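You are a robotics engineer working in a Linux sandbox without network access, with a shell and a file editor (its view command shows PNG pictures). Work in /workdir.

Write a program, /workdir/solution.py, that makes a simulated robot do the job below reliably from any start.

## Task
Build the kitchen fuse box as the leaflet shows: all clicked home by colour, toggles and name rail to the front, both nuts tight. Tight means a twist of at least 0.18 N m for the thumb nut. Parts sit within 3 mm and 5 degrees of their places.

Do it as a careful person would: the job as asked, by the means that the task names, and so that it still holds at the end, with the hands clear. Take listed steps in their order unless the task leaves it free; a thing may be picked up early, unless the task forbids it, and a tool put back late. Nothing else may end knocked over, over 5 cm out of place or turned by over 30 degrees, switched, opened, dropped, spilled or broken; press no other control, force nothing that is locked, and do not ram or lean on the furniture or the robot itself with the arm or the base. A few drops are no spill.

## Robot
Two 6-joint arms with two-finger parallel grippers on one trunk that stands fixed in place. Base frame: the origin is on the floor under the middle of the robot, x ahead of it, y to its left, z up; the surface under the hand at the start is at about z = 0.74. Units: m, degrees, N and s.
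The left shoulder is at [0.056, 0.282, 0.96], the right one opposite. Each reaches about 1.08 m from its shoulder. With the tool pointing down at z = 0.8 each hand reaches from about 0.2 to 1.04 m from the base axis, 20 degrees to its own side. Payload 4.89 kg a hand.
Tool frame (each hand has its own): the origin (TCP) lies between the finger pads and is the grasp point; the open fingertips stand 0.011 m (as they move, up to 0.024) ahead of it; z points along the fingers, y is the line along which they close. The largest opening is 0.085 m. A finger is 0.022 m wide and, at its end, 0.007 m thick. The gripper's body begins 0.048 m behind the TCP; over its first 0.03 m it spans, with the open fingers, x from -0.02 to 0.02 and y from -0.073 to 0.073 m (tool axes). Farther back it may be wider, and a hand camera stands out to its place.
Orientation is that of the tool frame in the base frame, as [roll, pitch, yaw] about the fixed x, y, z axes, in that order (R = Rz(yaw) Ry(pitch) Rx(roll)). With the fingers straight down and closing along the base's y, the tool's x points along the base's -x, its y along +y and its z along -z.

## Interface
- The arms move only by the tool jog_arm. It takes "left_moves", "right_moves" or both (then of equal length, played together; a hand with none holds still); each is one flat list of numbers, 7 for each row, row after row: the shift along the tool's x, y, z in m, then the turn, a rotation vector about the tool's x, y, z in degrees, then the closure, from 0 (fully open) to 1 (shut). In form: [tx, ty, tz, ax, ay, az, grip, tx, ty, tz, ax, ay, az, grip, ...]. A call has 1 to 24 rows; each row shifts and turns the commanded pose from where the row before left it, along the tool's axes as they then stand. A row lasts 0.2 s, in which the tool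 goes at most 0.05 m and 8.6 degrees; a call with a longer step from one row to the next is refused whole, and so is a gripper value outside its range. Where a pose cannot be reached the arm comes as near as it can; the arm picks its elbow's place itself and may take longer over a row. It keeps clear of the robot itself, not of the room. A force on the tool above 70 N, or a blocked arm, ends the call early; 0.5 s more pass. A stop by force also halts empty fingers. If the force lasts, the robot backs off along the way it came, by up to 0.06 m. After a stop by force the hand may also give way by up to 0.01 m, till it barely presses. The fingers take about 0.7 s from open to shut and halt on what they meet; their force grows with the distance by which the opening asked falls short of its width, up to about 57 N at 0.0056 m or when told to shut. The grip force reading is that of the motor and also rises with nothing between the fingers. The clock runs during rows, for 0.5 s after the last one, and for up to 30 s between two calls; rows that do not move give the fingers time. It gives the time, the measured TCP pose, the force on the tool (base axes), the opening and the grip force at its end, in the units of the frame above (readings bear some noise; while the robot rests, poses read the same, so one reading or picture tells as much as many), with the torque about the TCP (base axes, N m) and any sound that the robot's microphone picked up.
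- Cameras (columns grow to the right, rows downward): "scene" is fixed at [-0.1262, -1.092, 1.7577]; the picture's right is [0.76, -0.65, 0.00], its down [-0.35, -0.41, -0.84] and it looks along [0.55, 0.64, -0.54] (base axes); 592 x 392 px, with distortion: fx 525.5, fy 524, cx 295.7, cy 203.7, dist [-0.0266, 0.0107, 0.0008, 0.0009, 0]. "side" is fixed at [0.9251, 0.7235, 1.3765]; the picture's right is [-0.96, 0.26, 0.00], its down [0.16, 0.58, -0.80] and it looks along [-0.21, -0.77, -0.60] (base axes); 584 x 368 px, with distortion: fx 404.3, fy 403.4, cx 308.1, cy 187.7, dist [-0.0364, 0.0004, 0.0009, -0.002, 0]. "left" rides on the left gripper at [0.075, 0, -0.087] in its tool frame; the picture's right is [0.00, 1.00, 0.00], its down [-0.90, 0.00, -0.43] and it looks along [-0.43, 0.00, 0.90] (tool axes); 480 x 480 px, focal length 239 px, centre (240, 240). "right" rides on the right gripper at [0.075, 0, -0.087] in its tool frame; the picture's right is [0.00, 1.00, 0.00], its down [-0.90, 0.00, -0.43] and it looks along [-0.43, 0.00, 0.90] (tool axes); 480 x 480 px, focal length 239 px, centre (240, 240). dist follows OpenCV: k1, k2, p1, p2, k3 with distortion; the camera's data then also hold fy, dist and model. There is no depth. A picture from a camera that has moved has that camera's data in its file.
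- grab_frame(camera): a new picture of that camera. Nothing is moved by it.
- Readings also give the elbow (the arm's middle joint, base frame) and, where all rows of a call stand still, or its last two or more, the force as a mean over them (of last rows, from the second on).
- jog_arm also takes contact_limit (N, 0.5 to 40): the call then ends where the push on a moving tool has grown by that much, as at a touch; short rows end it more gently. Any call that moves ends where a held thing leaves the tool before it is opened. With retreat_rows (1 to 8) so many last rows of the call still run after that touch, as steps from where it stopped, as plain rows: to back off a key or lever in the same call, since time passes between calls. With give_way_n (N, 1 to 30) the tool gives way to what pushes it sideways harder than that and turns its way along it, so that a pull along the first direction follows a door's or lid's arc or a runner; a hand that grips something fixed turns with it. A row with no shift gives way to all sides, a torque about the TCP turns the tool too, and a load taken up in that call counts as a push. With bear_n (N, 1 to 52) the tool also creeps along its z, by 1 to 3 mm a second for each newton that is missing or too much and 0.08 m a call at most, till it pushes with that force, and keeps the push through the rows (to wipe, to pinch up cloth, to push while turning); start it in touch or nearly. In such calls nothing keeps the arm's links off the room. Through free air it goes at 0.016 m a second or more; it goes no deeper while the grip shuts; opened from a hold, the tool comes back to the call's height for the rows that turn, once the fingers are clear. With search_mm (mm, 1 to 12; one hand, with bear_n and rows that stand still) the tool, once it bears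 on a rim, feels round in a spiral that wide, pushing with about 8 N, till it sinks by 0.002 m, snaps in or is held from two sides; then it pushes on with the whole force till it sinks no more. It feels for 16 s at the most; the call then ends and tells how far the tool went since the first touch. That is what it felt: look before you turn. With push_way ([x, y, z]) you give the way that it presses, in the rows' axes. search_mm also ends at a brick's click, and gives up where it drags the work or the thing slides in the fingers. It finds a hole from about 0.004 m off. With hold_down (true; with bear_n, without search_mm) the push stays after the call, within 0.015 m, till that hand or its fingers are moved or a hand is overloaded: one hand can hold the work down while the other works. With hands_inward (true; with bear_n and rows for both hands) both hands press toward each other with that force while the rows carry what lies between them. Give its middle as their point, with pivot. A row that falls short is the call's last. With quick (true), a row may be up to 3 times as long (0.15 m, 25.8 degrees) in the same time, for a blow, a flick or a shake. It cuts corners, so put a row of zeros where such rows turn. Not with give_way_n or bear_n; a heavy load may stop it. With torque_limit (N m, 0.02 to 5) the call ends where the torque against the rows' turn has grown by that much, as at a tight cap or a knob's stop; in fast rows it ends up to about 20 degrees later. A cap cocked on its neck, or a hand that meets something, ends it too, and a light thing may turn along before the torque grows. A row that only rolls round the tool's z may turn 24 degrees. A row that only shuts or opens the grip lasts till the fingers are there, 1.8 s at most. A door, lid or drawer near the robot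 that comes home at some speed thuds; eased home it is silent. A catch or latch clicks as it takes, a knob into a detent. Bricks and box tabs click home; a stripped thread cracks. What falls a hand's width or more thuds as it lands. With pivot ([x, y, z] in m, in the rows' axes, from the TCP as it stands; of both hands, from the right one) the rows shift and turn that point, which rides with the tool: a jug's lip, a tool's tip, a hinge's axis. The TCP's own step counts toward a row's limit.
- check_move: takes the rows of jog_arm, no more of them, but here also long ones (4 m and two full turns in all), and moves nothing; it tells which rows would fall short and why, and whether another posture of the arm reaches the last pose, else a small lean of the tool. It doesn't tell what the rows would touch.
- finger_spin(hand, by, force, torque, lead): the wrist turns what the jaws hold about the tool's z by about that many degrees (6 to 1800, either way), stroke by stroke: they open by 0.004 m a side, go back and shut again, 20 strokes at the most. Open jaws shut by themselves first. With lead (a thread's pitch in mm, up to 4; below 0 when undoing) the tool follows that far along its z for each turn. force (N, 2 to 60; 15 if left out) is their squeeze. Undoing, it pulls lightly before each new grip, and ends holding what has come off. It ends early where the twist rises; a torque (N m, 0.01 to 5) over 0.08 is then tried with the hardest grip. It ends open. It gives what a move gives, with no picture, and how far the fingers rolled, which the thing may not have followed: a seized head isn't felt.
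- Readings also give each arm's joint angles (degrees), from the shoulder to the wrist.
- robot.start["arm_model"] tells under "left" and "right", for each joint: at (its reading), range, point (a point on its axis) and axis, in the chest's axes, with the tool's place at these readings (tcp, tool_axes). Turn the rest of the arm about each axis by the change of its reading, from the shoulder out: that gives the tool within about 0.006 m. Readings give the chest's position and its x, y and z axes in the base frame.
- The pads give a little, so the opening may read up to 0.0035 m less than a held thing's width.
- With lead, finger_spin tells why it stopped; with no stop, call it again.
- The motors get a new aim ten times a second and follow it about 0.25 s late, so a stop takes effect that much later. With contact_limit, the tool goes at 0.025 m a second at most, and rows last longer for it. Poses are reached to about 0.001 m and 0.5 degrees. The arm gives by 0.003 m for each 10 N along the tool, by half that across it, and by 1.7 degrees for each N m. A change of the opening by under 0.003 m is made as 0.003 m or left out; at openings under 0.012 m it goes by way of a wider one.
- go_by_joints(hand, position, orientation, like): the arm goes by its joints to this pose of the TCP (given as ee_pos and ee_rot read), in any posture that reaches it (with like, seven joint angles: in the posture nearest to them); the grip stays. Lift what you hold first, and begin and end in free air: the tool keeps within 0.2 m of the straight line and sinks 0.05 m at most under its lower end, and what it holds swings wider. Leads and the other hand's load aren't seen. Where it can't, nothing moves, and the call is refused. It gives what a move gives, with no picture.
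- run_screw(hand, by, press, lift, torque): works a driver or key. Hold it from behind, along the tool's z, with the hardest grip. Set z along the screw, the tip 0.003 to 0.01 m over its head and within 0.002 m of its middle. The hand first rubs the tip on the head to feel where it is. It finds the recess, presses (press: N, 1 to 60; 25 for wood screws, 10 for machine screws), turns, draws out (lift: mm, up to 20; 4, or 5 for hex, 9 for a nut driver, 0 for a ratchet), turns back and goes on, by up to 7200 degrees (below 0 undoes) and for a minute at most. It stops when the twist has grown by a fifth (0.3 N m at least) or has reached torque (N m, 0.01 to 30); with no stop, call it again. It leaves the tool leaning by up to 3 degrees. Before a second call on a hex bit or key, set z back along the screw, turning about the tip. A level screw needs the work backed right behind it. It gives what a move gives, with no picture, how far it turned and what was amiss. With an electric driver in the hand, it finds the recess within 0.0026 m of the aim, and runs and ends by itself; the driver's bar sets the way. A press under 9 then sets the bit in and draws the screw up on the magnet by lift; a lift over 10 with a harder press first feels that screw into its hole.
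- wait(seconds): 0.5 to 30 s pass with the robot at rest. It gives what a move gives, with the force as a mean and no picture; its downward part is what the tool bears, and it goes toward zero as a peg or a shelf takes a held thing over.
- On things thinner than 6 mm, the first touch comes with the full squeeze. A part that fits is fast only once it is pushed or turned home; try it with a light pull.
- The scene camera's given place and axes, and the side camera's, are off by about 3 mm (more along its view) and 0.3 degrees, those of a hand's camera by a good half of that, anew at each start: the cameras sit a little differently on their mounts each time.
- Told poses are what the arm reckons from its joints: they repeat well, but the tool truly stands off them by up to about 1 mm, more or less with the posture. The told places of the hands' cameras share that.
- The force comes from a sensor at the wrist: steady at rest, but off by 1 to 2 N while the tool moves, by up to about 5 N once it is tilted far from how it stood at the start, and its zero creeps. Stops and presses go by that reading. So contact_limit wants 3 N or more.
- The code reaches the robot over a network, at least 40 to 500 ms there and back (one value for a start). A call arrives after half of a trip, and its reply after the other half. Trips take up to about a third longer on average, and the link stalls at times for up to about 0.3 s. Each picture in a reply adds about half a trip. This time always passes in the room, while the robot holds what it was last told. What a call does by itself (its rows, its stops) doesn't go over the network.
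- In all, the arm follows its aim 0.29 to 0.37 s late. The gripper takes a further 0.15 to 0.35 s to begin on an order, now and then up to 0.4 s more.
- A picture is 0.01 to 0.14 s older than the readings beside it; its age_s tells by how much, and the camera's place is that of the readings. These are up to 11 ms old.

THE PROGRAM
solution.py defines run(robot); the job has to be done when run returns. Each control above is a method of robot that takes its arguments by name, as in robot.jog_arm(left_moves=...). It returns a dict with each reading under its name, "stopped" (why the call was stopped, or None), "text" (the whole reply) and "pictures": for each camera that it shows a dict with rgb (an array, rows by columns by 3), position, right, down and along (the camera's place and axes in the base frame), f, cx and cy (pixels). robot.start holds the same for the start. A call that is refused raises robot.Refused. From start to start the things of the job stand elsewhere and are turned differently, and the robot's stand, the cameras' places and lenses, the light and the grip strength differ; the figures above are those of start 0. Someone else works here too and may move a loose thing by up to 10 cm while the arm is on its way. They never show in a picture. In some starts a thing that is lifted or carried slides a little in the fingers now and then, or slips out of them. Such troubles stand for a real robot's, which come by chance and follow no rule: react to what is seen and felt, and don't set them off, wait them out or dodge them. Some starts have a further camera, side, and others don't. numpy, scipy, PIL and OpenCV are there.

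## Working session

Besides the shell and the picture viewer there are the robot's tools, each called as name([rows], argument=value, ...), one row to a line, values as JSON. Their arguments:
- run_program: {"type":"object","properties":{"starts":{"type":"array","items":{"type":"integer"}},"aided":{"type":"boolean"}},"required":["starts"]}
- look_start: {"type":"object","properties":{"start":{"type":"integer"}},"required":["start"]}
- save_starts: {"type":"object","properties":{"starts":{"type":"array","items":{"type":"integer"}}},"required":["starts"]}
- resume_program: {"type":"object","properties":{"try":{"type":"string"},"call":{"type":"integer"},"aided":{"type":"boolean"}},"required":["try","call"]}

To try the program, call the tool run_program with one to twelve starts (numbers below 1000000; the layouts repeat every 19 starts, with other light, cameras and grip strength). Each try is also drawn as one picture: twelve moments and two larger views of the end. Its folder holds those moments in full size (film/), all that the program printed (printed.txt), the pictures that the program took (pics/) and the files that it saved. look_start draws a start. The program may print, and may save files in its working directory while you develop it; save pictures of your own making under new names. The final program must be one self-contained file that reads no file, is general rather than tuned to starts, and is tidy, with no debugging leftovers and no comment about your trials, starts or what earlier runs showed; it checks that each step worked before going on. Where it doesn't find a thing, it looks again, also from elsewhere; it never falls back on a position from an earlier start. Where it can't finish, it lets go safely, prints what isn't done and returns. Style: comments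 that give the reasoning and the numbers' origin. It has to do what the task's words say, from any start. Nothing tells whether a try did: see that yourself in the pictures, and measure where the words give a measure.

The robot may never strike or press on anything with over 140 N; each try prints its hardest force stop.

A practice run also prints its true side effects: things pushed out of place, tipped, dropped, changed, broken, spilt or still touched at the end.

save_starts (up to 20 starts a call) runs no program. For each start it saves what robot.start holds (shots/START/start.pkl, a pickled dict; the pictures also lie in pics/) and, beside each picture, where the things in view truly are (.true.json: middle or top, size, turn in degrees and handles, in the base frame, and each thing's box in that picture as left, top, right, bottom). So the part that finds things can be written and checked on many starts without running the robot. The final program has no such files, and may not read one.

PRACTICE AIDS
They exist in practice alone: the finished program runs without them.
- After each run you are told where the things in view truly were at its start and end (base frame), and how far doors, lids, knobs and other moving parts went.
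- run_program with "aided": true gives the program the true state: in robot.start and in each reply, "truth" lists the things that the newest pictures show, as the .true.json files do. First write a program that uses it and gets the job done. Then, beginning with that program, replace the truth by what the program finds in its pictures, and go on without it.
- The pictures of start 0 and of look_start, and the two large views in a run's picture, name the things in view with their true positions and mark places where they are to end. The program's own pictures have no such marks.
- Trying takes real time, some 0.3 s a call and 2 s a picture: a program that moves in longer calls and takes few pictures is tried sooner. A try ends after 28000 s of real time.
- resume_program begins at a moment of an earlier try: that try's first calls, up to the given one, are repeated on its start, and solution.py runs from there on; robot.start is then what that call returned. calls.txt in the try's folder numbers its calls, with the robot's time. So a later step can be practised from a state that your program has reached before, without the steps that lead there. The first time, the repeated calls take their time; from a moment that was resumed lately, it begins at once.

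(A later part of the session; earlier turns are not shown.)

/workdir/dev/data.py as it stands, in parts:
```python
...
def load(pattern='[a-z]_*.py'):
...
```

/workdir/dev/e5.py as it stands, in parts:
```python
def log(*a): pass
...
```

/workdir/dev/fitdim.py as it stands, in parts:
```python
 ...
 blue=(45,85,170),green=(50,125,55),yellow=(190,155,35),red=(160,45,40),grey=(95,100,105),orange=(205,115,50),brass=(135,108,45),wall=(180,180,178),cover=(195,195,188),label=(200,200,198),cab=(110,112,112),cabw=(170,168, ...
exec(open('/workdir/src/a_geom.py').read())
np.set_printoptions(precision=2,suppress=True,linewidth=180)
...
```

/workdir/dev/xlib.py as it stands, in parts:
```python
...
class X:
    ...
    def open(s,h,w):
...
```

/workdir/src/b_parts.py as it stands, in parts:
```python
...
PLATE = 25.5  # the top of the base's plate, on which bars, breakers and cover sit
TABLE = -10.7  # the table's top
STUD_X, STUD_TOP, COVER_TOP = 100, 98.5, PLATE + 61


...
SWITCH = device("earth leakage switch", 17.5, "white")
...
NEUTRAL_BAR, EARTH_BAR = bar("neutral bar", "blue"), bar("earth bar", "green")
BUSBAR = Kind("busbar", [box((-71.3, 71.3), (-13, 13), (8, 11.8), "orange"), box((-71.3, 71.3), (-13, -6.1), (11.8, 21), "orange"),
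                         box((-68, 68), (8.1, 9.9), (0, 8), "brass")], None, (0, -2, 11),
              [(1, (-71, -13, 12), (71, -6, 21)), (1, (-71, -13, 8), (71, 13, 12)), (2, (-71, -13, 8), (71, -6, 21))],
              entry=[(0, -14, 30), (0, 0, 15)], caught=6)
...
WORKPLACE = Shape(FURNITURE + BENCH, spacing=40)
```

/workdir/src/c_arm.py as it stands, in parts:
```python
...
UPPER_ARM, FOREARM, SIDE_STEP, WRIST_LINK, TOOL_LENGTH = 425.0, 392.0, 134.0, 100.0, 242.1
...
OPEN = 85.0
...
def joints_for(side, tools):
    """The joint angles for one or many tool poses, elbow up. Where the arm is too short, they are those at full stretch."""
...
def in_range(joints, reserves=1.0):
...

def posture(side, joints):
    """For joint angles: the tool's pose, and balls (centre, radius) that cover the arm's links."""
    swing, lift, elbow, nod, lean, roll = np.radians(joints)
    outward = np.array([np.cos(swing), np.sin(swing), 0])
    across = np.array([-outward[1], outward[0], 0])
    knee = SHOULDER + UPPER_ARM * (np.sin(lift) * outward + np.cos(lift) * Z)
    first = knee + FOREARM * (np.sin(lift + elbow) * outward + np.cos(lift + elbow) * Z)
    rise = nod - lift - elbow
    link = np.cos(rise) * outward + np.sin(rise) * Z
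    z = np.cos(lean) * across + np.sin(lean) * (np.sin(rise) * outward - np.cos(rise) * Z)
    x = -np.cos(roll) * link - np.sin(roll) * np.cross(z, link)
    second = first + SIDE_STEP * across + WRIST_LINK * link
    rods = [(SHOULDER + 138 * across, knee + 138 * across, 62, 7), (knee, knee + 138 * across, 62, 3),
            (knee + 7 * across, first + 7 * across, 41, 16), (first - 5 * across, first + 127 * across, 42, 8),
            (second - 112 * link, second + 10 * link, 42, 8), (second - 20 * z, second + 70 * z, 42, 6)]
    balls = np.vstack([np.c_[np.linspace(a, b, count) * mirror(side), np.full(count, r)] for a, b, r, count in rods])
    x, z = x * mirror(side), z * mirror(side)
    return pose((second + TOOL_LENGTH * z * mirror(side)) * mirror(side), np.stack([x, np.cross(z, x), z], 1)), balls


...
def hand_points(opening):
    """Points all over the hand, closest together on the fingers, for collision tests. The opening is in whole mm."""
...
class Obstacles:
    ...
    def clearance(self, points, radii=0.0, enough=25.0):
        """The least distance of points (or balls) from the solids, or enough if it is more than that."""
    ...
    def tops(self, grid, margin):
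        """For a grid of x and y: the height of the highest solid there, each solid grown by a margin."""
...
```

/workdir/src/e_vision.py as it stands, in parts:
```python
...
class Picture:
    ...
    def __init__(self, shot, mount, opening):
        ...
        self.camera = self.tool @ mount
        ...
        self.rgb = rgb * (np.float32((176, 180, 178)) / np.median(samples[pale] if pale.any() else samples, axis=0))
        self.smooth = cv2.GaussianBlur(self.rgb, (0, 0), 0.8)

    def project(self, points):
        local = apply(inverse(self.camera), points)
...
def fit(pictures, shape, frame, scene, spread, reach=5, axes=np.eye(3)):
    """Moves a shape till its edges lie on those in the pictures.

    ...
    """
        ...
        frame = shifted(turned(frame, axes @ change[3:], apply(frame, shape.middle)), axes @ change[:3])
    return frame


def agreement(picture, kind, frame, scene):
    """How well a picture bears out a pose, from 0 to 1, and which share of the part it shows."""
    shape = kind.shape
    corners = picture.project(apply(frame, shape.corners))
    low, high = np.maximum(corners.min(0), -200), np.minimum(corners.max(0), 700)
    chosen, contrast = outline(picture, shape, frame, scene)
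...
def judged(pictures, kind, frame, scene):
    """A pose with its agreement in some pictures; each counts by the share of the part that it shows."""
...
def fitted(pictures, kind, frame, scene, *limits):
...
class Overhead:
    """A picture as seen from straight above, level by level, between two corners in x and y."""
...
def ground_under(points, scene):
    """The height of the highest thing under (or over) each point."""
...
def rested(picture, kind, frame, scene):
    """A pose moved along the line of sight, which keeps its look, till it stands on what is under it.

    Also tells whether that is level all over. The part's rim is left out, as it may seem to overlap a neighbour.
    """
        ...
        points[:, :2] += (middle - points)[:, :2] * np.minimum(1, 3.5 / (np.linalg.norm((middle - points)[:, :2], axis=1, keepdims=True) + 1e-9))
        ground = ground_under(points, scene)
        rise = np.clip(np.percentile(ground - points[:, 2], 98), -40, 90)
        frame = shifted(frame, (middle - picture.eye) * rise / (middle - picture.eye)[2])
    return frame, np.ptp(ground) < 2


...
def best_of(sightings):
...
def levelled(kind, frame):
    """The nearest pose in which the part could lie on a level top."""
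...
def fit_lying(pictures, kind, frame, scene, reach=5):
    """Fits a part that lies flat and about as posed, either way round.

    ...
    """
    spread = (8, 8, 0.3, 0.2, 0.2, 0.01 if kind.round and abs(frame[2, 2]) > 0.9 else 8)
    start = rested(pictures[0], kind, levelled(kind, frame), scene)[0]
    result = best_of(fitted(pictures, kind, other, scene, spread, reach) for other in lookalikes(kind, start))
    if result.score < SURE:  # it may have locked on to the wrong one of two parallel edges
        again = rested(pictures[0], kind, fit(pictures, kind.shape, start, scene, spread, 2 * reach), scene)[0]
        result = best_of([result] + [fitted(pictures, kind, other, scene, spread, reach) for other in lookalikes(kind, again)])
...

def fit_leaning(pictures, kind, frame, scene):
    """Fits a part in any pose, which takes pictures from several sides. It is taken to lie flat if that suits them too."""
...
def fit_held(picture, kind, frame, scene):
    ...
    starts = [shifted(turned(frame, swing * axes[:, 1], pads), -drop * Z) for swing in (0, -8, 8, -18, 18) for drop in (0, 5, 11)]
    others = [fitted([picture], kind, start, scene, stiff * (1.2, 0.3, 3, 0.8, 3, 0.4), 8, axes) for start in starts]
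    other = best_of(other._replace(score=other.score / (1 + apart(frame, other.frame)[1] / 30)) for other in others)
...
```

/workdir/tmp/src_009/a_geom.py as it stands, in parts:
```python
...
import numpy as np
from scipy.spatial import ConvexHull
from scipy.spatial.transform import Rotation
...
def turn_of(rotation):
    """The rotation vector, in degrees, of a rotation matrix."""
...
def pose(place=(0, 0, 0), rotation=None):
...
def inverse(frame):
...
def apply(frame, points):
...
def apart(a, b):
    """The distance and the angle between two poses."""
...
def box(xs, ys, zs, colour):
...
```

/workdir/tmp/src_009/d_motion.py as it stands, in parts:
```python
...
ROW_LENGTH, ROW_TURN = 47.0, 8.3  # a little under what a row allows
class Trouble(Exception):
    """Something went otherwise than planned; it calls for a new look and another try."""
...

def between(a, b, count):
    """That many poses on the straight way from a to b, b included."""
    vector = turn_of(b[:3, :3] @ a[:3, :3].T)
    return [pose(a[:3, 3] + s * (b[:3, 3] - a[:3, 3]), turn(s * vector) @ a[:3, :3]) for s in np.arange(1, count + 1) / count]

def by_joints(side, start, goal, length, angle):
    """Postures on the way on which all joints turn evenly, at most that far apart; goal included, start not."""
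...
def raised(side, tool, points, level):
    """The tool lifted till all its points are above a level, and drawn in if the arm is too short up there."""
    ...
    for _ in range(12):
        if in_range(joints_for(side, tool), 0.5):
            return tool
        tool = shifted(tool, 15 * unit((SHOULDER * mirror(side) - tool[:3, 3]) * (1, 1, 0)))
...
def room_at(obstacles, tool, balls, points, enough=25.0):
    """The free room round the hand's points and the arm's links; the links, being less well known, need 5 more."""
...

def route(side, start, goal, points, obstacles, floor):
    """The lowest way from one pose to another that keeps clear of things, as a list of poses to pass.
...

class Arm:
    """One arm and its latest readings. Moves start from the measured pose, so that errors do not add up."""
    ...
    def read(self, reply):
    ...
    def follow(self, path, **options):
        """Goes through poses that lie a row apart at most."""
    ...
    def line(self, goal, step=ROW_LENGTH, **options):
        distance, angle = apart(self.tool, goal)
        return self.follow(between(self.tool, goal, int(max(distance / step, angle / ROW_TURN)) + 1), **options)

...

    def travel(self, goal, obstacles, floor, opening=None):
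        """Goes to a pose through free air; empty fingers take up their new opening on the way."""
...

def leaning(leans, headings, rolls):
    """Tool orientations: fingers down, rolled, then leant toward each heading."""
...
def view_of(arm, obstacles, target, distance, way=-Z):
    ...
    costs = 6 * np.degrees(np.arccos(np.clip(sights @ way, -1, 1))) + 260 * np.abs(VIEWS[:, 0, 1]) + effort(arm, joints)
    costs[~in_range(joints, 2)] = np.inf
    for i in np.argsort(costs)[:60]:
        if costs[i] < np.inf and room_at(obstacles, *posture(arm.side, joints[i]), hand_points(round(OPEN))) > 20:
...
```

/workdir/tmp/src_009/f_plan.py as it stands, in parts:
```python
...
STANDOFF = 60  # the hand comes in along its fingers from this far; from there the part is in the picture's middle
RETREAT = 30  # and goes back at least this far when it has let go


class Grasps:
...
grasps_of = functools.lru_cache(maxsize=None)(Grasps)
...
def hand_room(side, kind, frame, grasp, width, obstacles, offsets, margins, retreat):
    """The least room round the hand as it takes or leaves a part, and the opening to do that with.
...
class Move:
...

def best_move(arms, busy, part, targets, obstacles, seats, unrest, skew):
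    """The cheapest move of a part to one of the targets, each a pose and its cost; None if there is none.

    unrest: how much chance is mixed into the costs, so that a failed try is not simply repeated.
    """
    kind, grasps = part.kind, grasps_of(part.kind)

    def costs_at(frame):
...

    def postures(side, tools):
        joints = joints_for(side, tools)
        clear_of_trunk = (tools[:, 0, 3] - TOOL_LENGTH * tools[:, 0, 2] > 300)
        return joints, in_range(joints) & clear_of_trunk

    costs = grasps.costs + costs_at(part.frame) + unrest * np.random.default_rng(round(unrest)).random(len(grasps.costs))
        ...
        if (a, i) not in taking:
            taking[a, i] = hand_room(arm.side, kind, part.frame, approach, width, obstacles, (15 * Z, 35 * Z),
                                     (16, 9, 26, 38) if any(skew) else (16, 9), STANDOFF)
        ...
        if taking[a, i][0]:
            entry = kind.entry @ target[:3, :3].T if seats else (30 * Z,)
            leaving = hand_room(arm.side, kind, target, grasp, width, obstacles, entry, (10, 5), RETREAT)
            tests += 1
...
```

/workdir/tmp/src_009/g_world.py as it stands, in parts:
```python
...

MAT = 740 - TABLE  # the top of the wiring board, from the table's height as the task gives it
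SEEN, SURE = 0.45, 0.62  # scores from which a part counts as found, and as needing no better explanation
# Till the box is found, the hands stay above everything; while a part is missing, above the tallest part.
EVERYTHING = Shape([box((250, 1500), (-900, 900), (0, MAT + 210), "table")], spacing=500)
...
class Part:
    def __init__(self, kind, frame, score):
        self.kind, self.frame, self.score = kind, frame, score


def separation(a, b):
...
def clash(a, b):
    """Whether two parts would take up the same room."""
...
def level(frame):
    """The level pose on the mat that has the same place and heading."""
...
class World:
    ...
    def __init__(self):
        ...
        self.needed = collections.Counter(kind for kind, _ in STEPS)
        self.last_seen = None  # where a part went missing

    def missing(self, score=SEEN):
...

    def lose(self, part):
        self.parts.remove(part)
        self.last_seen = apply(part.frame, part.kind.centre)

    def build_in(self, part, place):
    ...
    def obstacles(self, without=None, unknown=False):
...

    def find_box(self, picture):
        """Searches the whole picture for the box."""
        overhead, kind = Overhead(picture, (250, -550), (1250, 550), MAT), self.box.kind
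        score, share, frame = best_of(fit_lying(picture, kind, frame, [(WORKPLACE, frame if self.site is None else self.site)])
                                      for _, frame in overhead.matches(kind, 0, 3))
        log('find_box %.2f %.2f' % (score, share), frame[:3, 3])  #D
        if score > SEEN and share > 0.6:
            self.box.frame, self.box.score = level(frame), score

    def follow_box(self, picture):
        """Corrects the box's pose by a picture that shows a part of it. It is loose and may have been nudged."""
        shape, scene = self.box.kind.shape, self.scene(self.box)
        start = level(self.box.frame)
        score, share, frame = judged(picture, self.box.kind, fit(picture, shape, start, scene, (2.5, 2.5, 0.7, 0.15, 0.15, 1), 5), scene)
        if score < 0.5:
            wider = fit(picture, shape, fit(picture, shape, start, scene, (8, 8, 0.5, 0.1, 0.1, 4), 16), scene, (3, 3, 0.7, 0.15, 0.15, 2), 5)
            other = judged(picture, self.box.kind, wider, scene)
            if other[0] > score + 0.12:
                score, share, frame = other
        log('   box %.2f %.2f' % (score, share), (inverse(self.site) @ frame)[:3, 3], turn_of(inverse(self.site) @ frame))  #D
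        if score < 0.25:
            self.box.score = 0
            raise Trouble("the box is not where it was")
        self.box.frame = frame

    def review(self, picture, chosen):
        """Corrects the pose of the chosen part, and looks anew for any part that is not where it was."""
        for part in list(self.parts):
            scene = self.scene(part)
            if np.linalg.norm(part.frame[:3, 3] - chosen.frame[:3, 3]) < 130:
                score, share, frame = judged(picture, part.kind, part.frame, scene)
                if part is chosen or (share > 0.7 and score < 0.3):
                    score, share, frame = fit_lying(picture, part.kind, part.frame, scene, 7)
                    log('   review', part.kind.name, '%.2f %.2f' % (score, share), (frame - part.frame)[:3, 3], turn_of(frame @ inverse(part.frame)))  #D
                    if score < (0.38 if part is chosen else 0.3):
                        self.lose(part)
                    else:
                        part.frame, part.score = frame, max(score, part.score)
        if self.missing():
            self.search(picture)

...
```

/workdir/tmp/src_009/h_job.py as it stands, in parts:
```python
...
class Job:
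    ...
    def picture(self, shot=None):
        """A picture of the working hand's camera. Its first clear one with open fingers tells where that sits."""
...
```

```bash
cd /workdir; python - <<'E'
p='src/a_geom.py'; s=open(p).read()
s=s.replace("from scipy.spatial import ConvexHull","from scipy import sparse\nfrom scipy.sparse.csgraph import dijkstra\nfrom scipy.spatial import ConvexHull")
open(p,'w').write(s)

p='src/b_parts.py'; s=open(p).read()
s=s.replace("TABLE = -10.7  # the table's top\n","TABLE = -10.7  # the table's top\nMAT = 740 - TABLE  # the top of the wiring board in the robot's frame, from the table's height as the task gives it\n")
open(p,'w').write(s)

p='src/d_motion.py'; s=open(p).read()
a=s.index('def route('); b=s.index('class Arm:')
s=s[:a]+'''def route(side, start, goal, points, obstacles):
    """The lowest direct way from one pose to another that keeps clear of things, as a pose for each row.

    Fast rows cut corners, so 16 mm of room are asked for, except close to an end that has less itself.
    """
    ends = [(end, obstacles.clearance(apply(end, points))) for end in (start, goal)]
    best, best_lack = None, np.inf
    for height in (-100, 70, 125, 190, 290):
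        stops = [start] + [raised(side, end, points, MAT + height) for end in (start, goal)] + [goal]
        if any(stop is None for stop in stops):
            continue
        legs, lack = [(a, b) for a, b in zip(stops, stops[1:]) if max(apart(a, b)) > 0.01], 0
        for tool, balls in itertools.chain.from_iterable(by_joints(side, a, b, 22, 8) for a, b in legs):
            wanted = min(16, *(room - 1 + 0.12 * apart(end, tool)[0] for end, room in ends))
            lack = max(lack, wanted - room_at(obstacles, tool, balls, points))
            if lack >= best_lack:
                break
        if lack < best_lack:
            best, best_lack = legs, lack
        if lack <= 0:
            break
    if best_lack > 8:
        raise Trouble("there is no free way for the %s hand" % side)
    # A still row at each corner lets the arm catch up.
    return [tool for a, b in best for tool in [tool for tool, _ in by_joints(side, a, b, ROW_LENGTH, ROW_TURN)] + [b]] or [goal]


class Chart:
    """The table from above, for carrying a part the way on which a fall would do least harm: low over bare ground
    and away from the edges. Places are those of the part's centre, on a grid of 10 mm in the box's frame.
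    """

    SIDES, BELOW = 13, 20  # the room that is kept; a part may slide down by 10 mm unnoticed
    RIM = 50  # the heights are charted every 5 mm, and this many steps farther out for the hand
    LOW, SIZE = np.array([-410, -390]), np.array([83, 62])

    def __init__(self, side, site, obstacles, points, centre):
        self.side, self.site, self.points, self.centre = side, site, points - centre, centre
        fine = self.LOW + 5 * (np.indices(2 * (self.SIZE + self.RIM)).transpose(1, 2, 0) - self.RIM)
        self.tops = obstacles.tops(fine @ site[:2, :2].T + site[:2, 3], self.SIDES) + self.BELOW - self.SIDES
        self.cells = self.LOW + 10 * np.indices(self.SIZE).transpose(1, 2, 0)
        x, y = self.cells.transpose(2, 0, 1)
        self.edge = np.maximum(0, 1 - np.minimum(410 - np.abs(x), np.minimum(y + 390, 240 - y)) / 90)

    def tools(self, places, heights, rotation):
        tools = np.tile(pose(-rotation @ self.centre, rotation), (*np.shape(heights), 1, 1))
        tools[..., :2, 3] += places @ self.site[:2, :2].T + self.site[:2, 3]
        tools[..., 2, 3] += heights
        return tools

    def layer(self, rotations):
        """For the hand in all of some orientations: the least height at each cell, and the risk of being there."""
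        points = np.vstack([self.points @ (self.site[:3, :3].T @ rotation).T for rotation in rotations])
        points = points[np.argsort(points[:, 2])]
        steps, lowest = np.unique(np.round(points[:, :2] / 5).clip(-self.RIM, self.RIM).astype(int) + self.RIM, axis=0, return_index=True)
        heights = np.full(self.SIZE, MAT + TABLE + self.BELOW - points[0, 2])
        for (i, j), z in zip(steps, points[lowest, 2]):
            np.maximum(heights, self.tops[i:i + 2 * self.SIZE[0]:2, j:j + 2 * self.SIZE[1]:2] - z, out=heights)
        risks = 1 + np.maximum(0, heights + points[0, 2] - MAT - self.BELOW) / 15 + 6 * self.edge
        for rotation in rotations:
            risks[~reachable(self.side, self.tools(self.cells, heights, rotation), 0.6)] = 1e4
        return heights, risks

    def along(self, grid, places):
        return grid[tuple(np.round((places - self.LOW) / 10).clip(0, self.SIZE - 1).astype(int).T)]

    def spread(self, tool):
        """All ways from a pose in its own orientation: the sum of the risk to each cell, and the way to a cell."""
        heights, risks = self.layer([tool[:3, :3]])
        first, index = apply(inverse(self.site) @ tool, self.centre)[:2], np.arange(risks.size).reshape(risks.shape)
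        pairs = [(index[1:], index[:-1], 10), (index[:, 1:], index[:, :-1], 10), (index[1:, 1:], index[:-1, :-1], 14), (index[1:, :-1], index[:-1, 1:], 14)]
        a, b, length = np.hstack([(a.ravel(), b.ravel(), np.full(a.size, length)) for a, b, length in pairs])
        graph = sparse.csr_matrix((length * (risks.flat[a] + risks.flat[b]) / 2, (a, b)), shape=(risks.size,) * 2)
        sums, parents = dijkstra(graph, False, self.along(index, first), True)

        def way_to(cell, last_height):
            chain = [cell]
            while parents[chain[0]] >= 0:
                chain.insert(0, parents[chain[0]])
            places, corners = np.vstack([first, self.cells.reshape(-1, 2)[chain]]), [0]
            spent = np.r_[0, sums[chain]]
            while corners[-1] < len(chain):  # the longest straight stretch that is about as safe
                i = corners[-1]
                corners.append(next(j for j in range(len(chain), i, -1) if j == i + 1 or self.along(risks, np.linspace(places[i], places[j], 150)).mean()
                                    * np.linalg.norm(places[j] - places[i]) < 1.02 * (spent[j] - spent[i]) + 8))
            legs = [np.linspace(a, b, int(np.linalg.norm(b - a) / 27) + 2) for a, b in zip(places[corners], places[corners[1:]])]
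            rows = np.vstack(legs)  # each corner comes twice, which makes a still row
            needs = np.array([self.along(heights, np.linspace(a, b, 6)).max() for a, b in zip(rows, rows[1:])])
            needs = np.maximum(np.r_[apply(tool, self.centre)[2], needs], np.r_[needs, last_height])
            covered = np.r_[0, np.cumsum(np.linalg.norm(np.diff(rows, axis=0), axis=1))]
            return list(self.tools(rows, (needs - 1.3 * np.abs(covered - covered[:, None])).max(1), tool[:3, :3]))

        return sums, way_to

    def way(self, start, goal):
        """The poses from one pose to another, with the turn between them made where it is safest."""
        rotations = [start[:3, :3]] + [tool[:3, :3] for tool, _ in by_joints(self.side, start, goal, 1e4, ROW_TURN - 1)]
        heights, risks = self.layer(rotations)
        (before, way_there), (after, way_back) = self.spread(start), self.spread(goal)
        cell = (before + after + 27 * len(rotations) * risks.ravel()).argmin()
        there, back = way_there(cell, heights.flat[cell]), way_back(cell, heights.flat[cell])
        ends = [apply(way[-1], self.centre)[2] for way in (there, back)]
        turning = [self.tools(self.cells.reshape(-1, 2)[cell], z, rotation) for z, rotation in zip(np.linspace(*ends, len(rotations)), rotations)]
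        stops = [start] + there + turning + back[::-1] + [goal, goal]
        return [tool for a, b in zip(stops, stops[1:]) for tool in between(a, b, ROW_LENGTH)]


'''+s[b:]
s=s.replace('''def between(a, b, count):
    """That many poses on the straight way from a to b, b included."""
    vector = turn_of(b[:3, :3] @ a[:3, :3].T)
''','''def between(a, b, step):
    """The poses for rows of at most that length on the straight way from a to b, b included."""
    vector = turn_of(b[:3, :3] @ a[:3, :3].T)
    count = int(max(apart(a, b)[0] / step, np.linalg.norm(vector) / ROW_TURN)) + 1
''')
s=s.replace('''        distance, angle = apart(self.tool, goal)
        return self.follow(between(self.tool, goal, int(max(distance / step, angle / ROW_TURN)) + 1), **options)''','''        return self.follow(between(self.tool, goal, step), **options)''')
a=s.index('    def travel(self'); b=s.index('def leaning(')
s=s[:a]+'''    def travel(self, goal, obstacles, site, opening=None):
        """Goes to a pose through free air; empty fingers take up their new opening on the way."""
        points, path = self.points(), None
        if self.load is not None:
            path = Chart(self.side, site, obstacles, points, apply(self.hold, self.load.kind.centre)).way(self.tool, goal)
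            links = (posture(self.side, joints)[1] for joints in joints_for(self.side, np.array(path)))
            if not reachable(self.side, np.array(path), 0.2).all() or any(obstacles.clearance(balls[:, :3], balls[:, 3]) < 6 for balls in links):
                path = None
            log('   carry', path and (len(path), round(max(apply(t @ self.hold, self.load.kind.bulk.corners)[:, 2].min() for t in path) - MAT)))  #D
        elif opening is not None:
            points, self.closure = np.vstack([points, hand_points(round(opening))]), 1 - opening / OPEN
        stopped = self.follow(path or route(self.side, self.tool, goal, points, obstacles))
        if stopped:
            raise Trouble("the %s hand was stopped on its way: %s" % (self.side, stopped))


'''+s[b:]
s=s.replace("        if in_range(joints_for(side, tool), 0.5):\n            return tool","        if in_range(joints_for(side, tool), 0.5):\n            return tool")
s=s.replace("    costs[~in_range(joints, 2)] = np.inf\n","    costs[~reachable(arm.side, tools, 2)] = np.inf\n")
open(p,'w').write(s)

p='src/c_arm.py'; s=open(p).read()
s=s.replace('''def posture(side''','''def reachable(side, tools, reserves=1.0):
    """Whether the joints are in range for tool poses, and the wrist is clear of the trunk."""
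    return in_range(joints_for(side, tools), reserves) & (tools[..., 0, 3] - TOOL_LENGTH * tools[..., 0, 2] > 270 + 30 * min(reserves, 1))


def posture(side''')
open(p,'w').write(s)

p='src/f_plan.py'; s=open(p).read()
s=s.replace('''    def postures(side, tools):
        joints = joints_for(side, tools)
        clear_of_trunk = (tools[:, 0, 3] - TOOL_LENGTH * tools[:, 0, 2] > 300)
        return joints, in_range(joints) & clear_of_trunk
''','''    def postures(side, tools):
        return joints_for(side, tools), reachable(side, tools)
''')
s=s.replace('''            entry = kind.entry @ target[:3, :3].T if seats else (30 * Z,)
            leaving = hand_room(arm.side, kind, target, grasp, width, obstacles, entry, (10, 5), RETREAT)''','''            leaving = hand_room(arm.side, kind, target, grasp, width, obstacles, entry, (10, 5), RETREAT)''')
s=s.replace('''def best_move(arms, busy, part, targets, obstacles, seats, unrest, skew):
    """The cheapest move of a part to one of the targets, each a pose and its cost; None if there is none.

    unrest: how much chance is mixed into the costs, so that a failed try is not simply repeated.
    """
    kind, grasps = part.kind, grasps_of(part.kind)
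''','''def best_move(arms, busy, part, targets, obstacles, box, unrest, skew):
    """The cheapest move of a part to one of the targets, each a pose and its cost; None if there is none.

    box: its pose, if the targets are the part's place in it. unrest: how much chance is mixed into the costs, so
    that a failed try is not simply repeated.
    """
    kind, grasps, seats, entry = part.kind, grasps_of(part.kind), box is not None, [HOVER * Z]
    if seats:
        entry = np.vstack([np.linspace(*kind.entry[:2], 6), kind.entry[2:]]) @ box[:3, :3].T
''')
s=s.replace("(15 * Z, 35 * Z),","(HOVER / 2 * Z, HOVER * Z),")
s=s.replace("RETREAT = 30  # and goes back at least this far when it has let go\n","RETREAT = 30  # and goes back at least this far when it has let go\nHOVER = 22  # a part is lifted and set down straight over this height\n")
open(p,'w').write(s)

p='src/e_vision.py'; s=open(p).read()
s=s.replace('''    Also tells whether that is level all over. The part's rim is left out, as it may seem to overlap a neighbour.''','''    The part's rim is left out, as it may seem to overlap a neighbour.''')
s=s.replace('''        ground = ground_under(points, scene)
        rise = np.clip(np.percentile(ground - points[:, 2], 98), -40, 90)''','''        rise = np.clip(np.percentile(ground_under(points, scene) - points[:, 2], 98), -40, 90)''')
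s=s.replace('''    return frame, np.ptp(ground) < 2
''','''    return frame


def steady(kind, frame, scene):
    """Whether a part could stay in a flat pose: it tips unless there is ground round its centre."""
    ring = apply(frame, kind.centre) + 6 * np.array([X, Y, -X, -Y])
    return kind is BUSBAR or ground_under(ring, scene).min() > apply(frame, kind.bulk.corners)[:, 2].min() - 3
''')
s=s.replace("levelled(kind, frame), scene)[0]","levelled(kind, frame), scene)").replace("2 * reach), scene)[0]","2 * reach), scene)")
open(p,'w').write(s)

p='src/g_world.py'; s=open(p).read()
s=s.replace('''MAT = 740 - TABLE  # the top of the wiring board, from the table's height as the task gives it
SEEN, SURE = 0.45, 0.62  # scores from which a part counts as found, and as needing no better explanation
''','')
s=s.replace('''        self.kind, self.frame, self.score = kind, frame, score
''','''        self.kind, self.frame, self.score = kind, frame, score
        self.pictures = []  # for a part that leans: those from which its pose was worked out
''')
s=s.replace("        self.last_seen = None  # where a part went missing\n","        self.leads = []  # the places that call for a closer look\n")
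s=s.replace("        self.last_seen = apply(part.frame, part.kind.centre)\n","        self.note_lead(part)\n")
s=s.replace('''    def lose(self, part):''','''    def note_lead(self, part):
        place = apply(part.frame, part.kind.centre)[:2]
        if all(np.linalg.norm(place - lead) > 60 for lead in self.leads):
            self.leads.append(place)

    def lose(self, part):''')
s=s[:s.index('    def find_box(')]+'''    def find_box(self, picture):
        """Searches the whole picture for the box."""
        overhead, kind = Overhead(picture, (250, -550), (1250, 550), MAT), self.box.kind
        score, share, frame = best_of(fit_lying([picture], kind, frame, [(WORKPLACE, frame if self.site is None else self.site)])
                                      for _, frame in overhead.matches(kind, 0, 3))
        log('find_box %.2f %.2f' % (score, share), frame[:3, 3])  #D
        if score > SEEN and share > 0.6:
            self.box.frame, self.box.score = level(frame), score

    def follow_box(self, picture):
        """Corrects the box's pose by a picture that shows a part of it. It is loose and may have been nudged."""
        kind, scene, start = self.box.kind, self.scene(self.box), level(self.box.frame)
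        seen = fitted([picture], kind, start, scene, (2.5, 2.5, 0.7, 0.15, 0.15, 1), 5)
        if seen.score < 0.5:
            wider = fit([picture], kind.shape, start, scene, (8, 8, 0.5, 0.1, 0.1, 4), 16)
            other = fitted([picture], kind, wider, scene, (3, 3, 0.7, 0.15, 0.15, 2), 5)
            seen = other if other.score > seen.score + 0.12 else seen
        log('   box %.2f %.2f' % seen[:2], (inverse(self.site) @ seen.frame)[:3, 3], turn_of(inverse(self.site) @ seen.frame))  #D
        if seen.score < 0.25:
            self.box.score = 0
            raise Trouble("the box is not where it was")
        self.box.frame = seen.frame

    def review(self, picture, chosen=None):
        """Corrects the pose of the chosen part, and checks that the others in the picture are where they were."""
        for part in sorted(self.parts, key=lambda part: part is chosen):
            scene = self.scene(part)
            score, share = agreement(picture, part.kind, part.frame, scene)
            if part is chosen or (share > 0.7 and score < 0.35):
                seen = fit_leaning([picture] + part.pictures, part.kind, part.frame, scene) if part.pictures else fit_lying([picture], part.kind, part.frame, scene, 7)
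                score = agreement(picture, part.kind, seen.frame, scene)[0]
                log('   review', part.kind.name, '%.2f %.2f' % (score, share), (seen.frame - part.frame)[:3, 3], turn_of(seen.frame @ inverse(part.frame)))  #D
                if score < 0.36:
                    self.lose(part)
                else:
                    part.frame, part.score = seen.frame, max(score, SEEN if part is chosen else part.score)

    def guesses(self, picture, corners, kind, stances, floors, count):
        """That many different poses of a kind of part, the best matches first, in a picture and between two corners."""
        matches, scene, frames = [], self.scene(), []
        for floor in floors:
            overhead = picture.overhead(tuple(corners.min(0)), tuple(corners.max(0)), MAT + floor)
            matches += [match for stance in stances for match in overhead.matches(kind, stance, self.needed[kind] + 2)]
        for match, frame in sorted(matches, key=lambda match: -match[0])[:12 * count]:
            if match > 0.55 and len(frames) < count:
                frame = rested(picture, kind, frame, scene)
                alike = any(np.less(apart(frame @ pose(kind.centre), other @ twin @ pose(kind.centre)), (10, 20)).all() for other in frames for twin in kind.twins)
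                if not alike and frame[2, 3] > MAT + TABLE - 15 and not any(clash(Part(kind, frame, 0), other) for other in self.parts):
                    frames.append(frame)
        return frames

    def accept(self, pictures, found):
        """Takes the best explanations first; each of the others has to hold with those in the scene."""
        for part in sorted(found, key=lambda part: -part.score - 0.05 * part.known):
            if part.score >= SEEN and self.missing()[part.kind] and not any(clash(part, other) for other in [self.box] + self.parts):
                if part.known or min(judged(pictures, part.kind, part.frame, self.scene())[:2]) > 0.42:
                    self.parts.append(part)
                    if not part.known: log('   found', part.kind.name, '%.2f' % part.score, apply(inverse(self.site) @ part.frame, part.kind.shape.middle), 'up', part.frame[2, :3])  #D
                    part.known = True

    def search(self, picture, usual=False):
        """Looks for the parts that are missing or in doubt, lying flat; usual: only as they are laid out for work."""
        found, wanted = [part for part in self.parts if part.score < SURE and not part.pictures], self.missing(SURE)
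        self.parts = [part for part in self.parts if part not in found]
        scene, corners = self.scene(), apply(self.site, [(-450, -430, 0), (450, 300, 0)])
        for kind in wanted:
            stances = range({SWITCH: 3, NEUTRAL_BAR: 2, EARTH_BAR: 2}.get(kind, 1) if usual else len(kind.rests))
            for frame in self.guesses(picture, corners, kind, stances, (0,), 5):
                score, share, frame = fit_lying([picture], kind, frame, scene)
                found.append(Part(kind, frame, score * min(1, 0.3 + share) * (share > 0.5)))
        self.accept([picture], found)
        for part in list(self.parts):
            if not part.pictures and not steady(part.kind, part.frame, self.scene(part)):
                self.lose(part)

    def search_closely(self, pictures, place):
        """Looks for the missing parts round a place, however they may have fallen, in pictures from several sides."""
        corners, found = np.add([(-170, -170), (170, 170)], place), []
        for leaning in (False, True):
            self.parts = [part for part in self.parts if part not in found]
            scene = self.scene()
            for kind in self.missing():
                if not leaning or sum(part.kind is kind and part.score > SURE for part in found) < self.missing()[kind]:
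                    stances = range(len(kind.rests), len(kind.stances)) if leaning else range(len(kind.rests))
                    for frame in self.guesses(pictures[0], corners, kind, stances, (0, 28) if leaning else (0, 28, 75), 16 if leaning else 8):
                        score, share, frame = fit_leaning(pictures, kind, frame, scene)
                        # It has to lie on something.
                        found.append(Part(kind, frame, score * (apart(frame, rested(pictures[0], kind, frame, scene))[0] < 7)))
                        if apart(frame, levelled(kind, frame))[1] > 1 or not steady(kind, frame, scene):
                            found[-1].pictures = pictures
            self.accept(pictures, found)
'''
s=s.replace("        self.pictures = []  # for","        self.known = False  # whether it has been taken into the world\n        self.pictures = []  # for")
open(p,'w').write(s)

p='src/e_vision.py'; s=open(p).read()
s=s.replace('''        self.smooth = cv2.GaussianBlur(self.rgb, (0, 0), 0.8)
''','''        self.smooth = cv2.GaussianBlur(self.rgb, (0, 0), 0.8)
        self.overhead = functools.lru_cache(maxsize=3)(functools.partial(Overhead, self))
''')
s=s.replace('''    others = [fitted''','''    others = [fitted''')
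open(p,'w').write(s)
E
```

```text
(no output)
```

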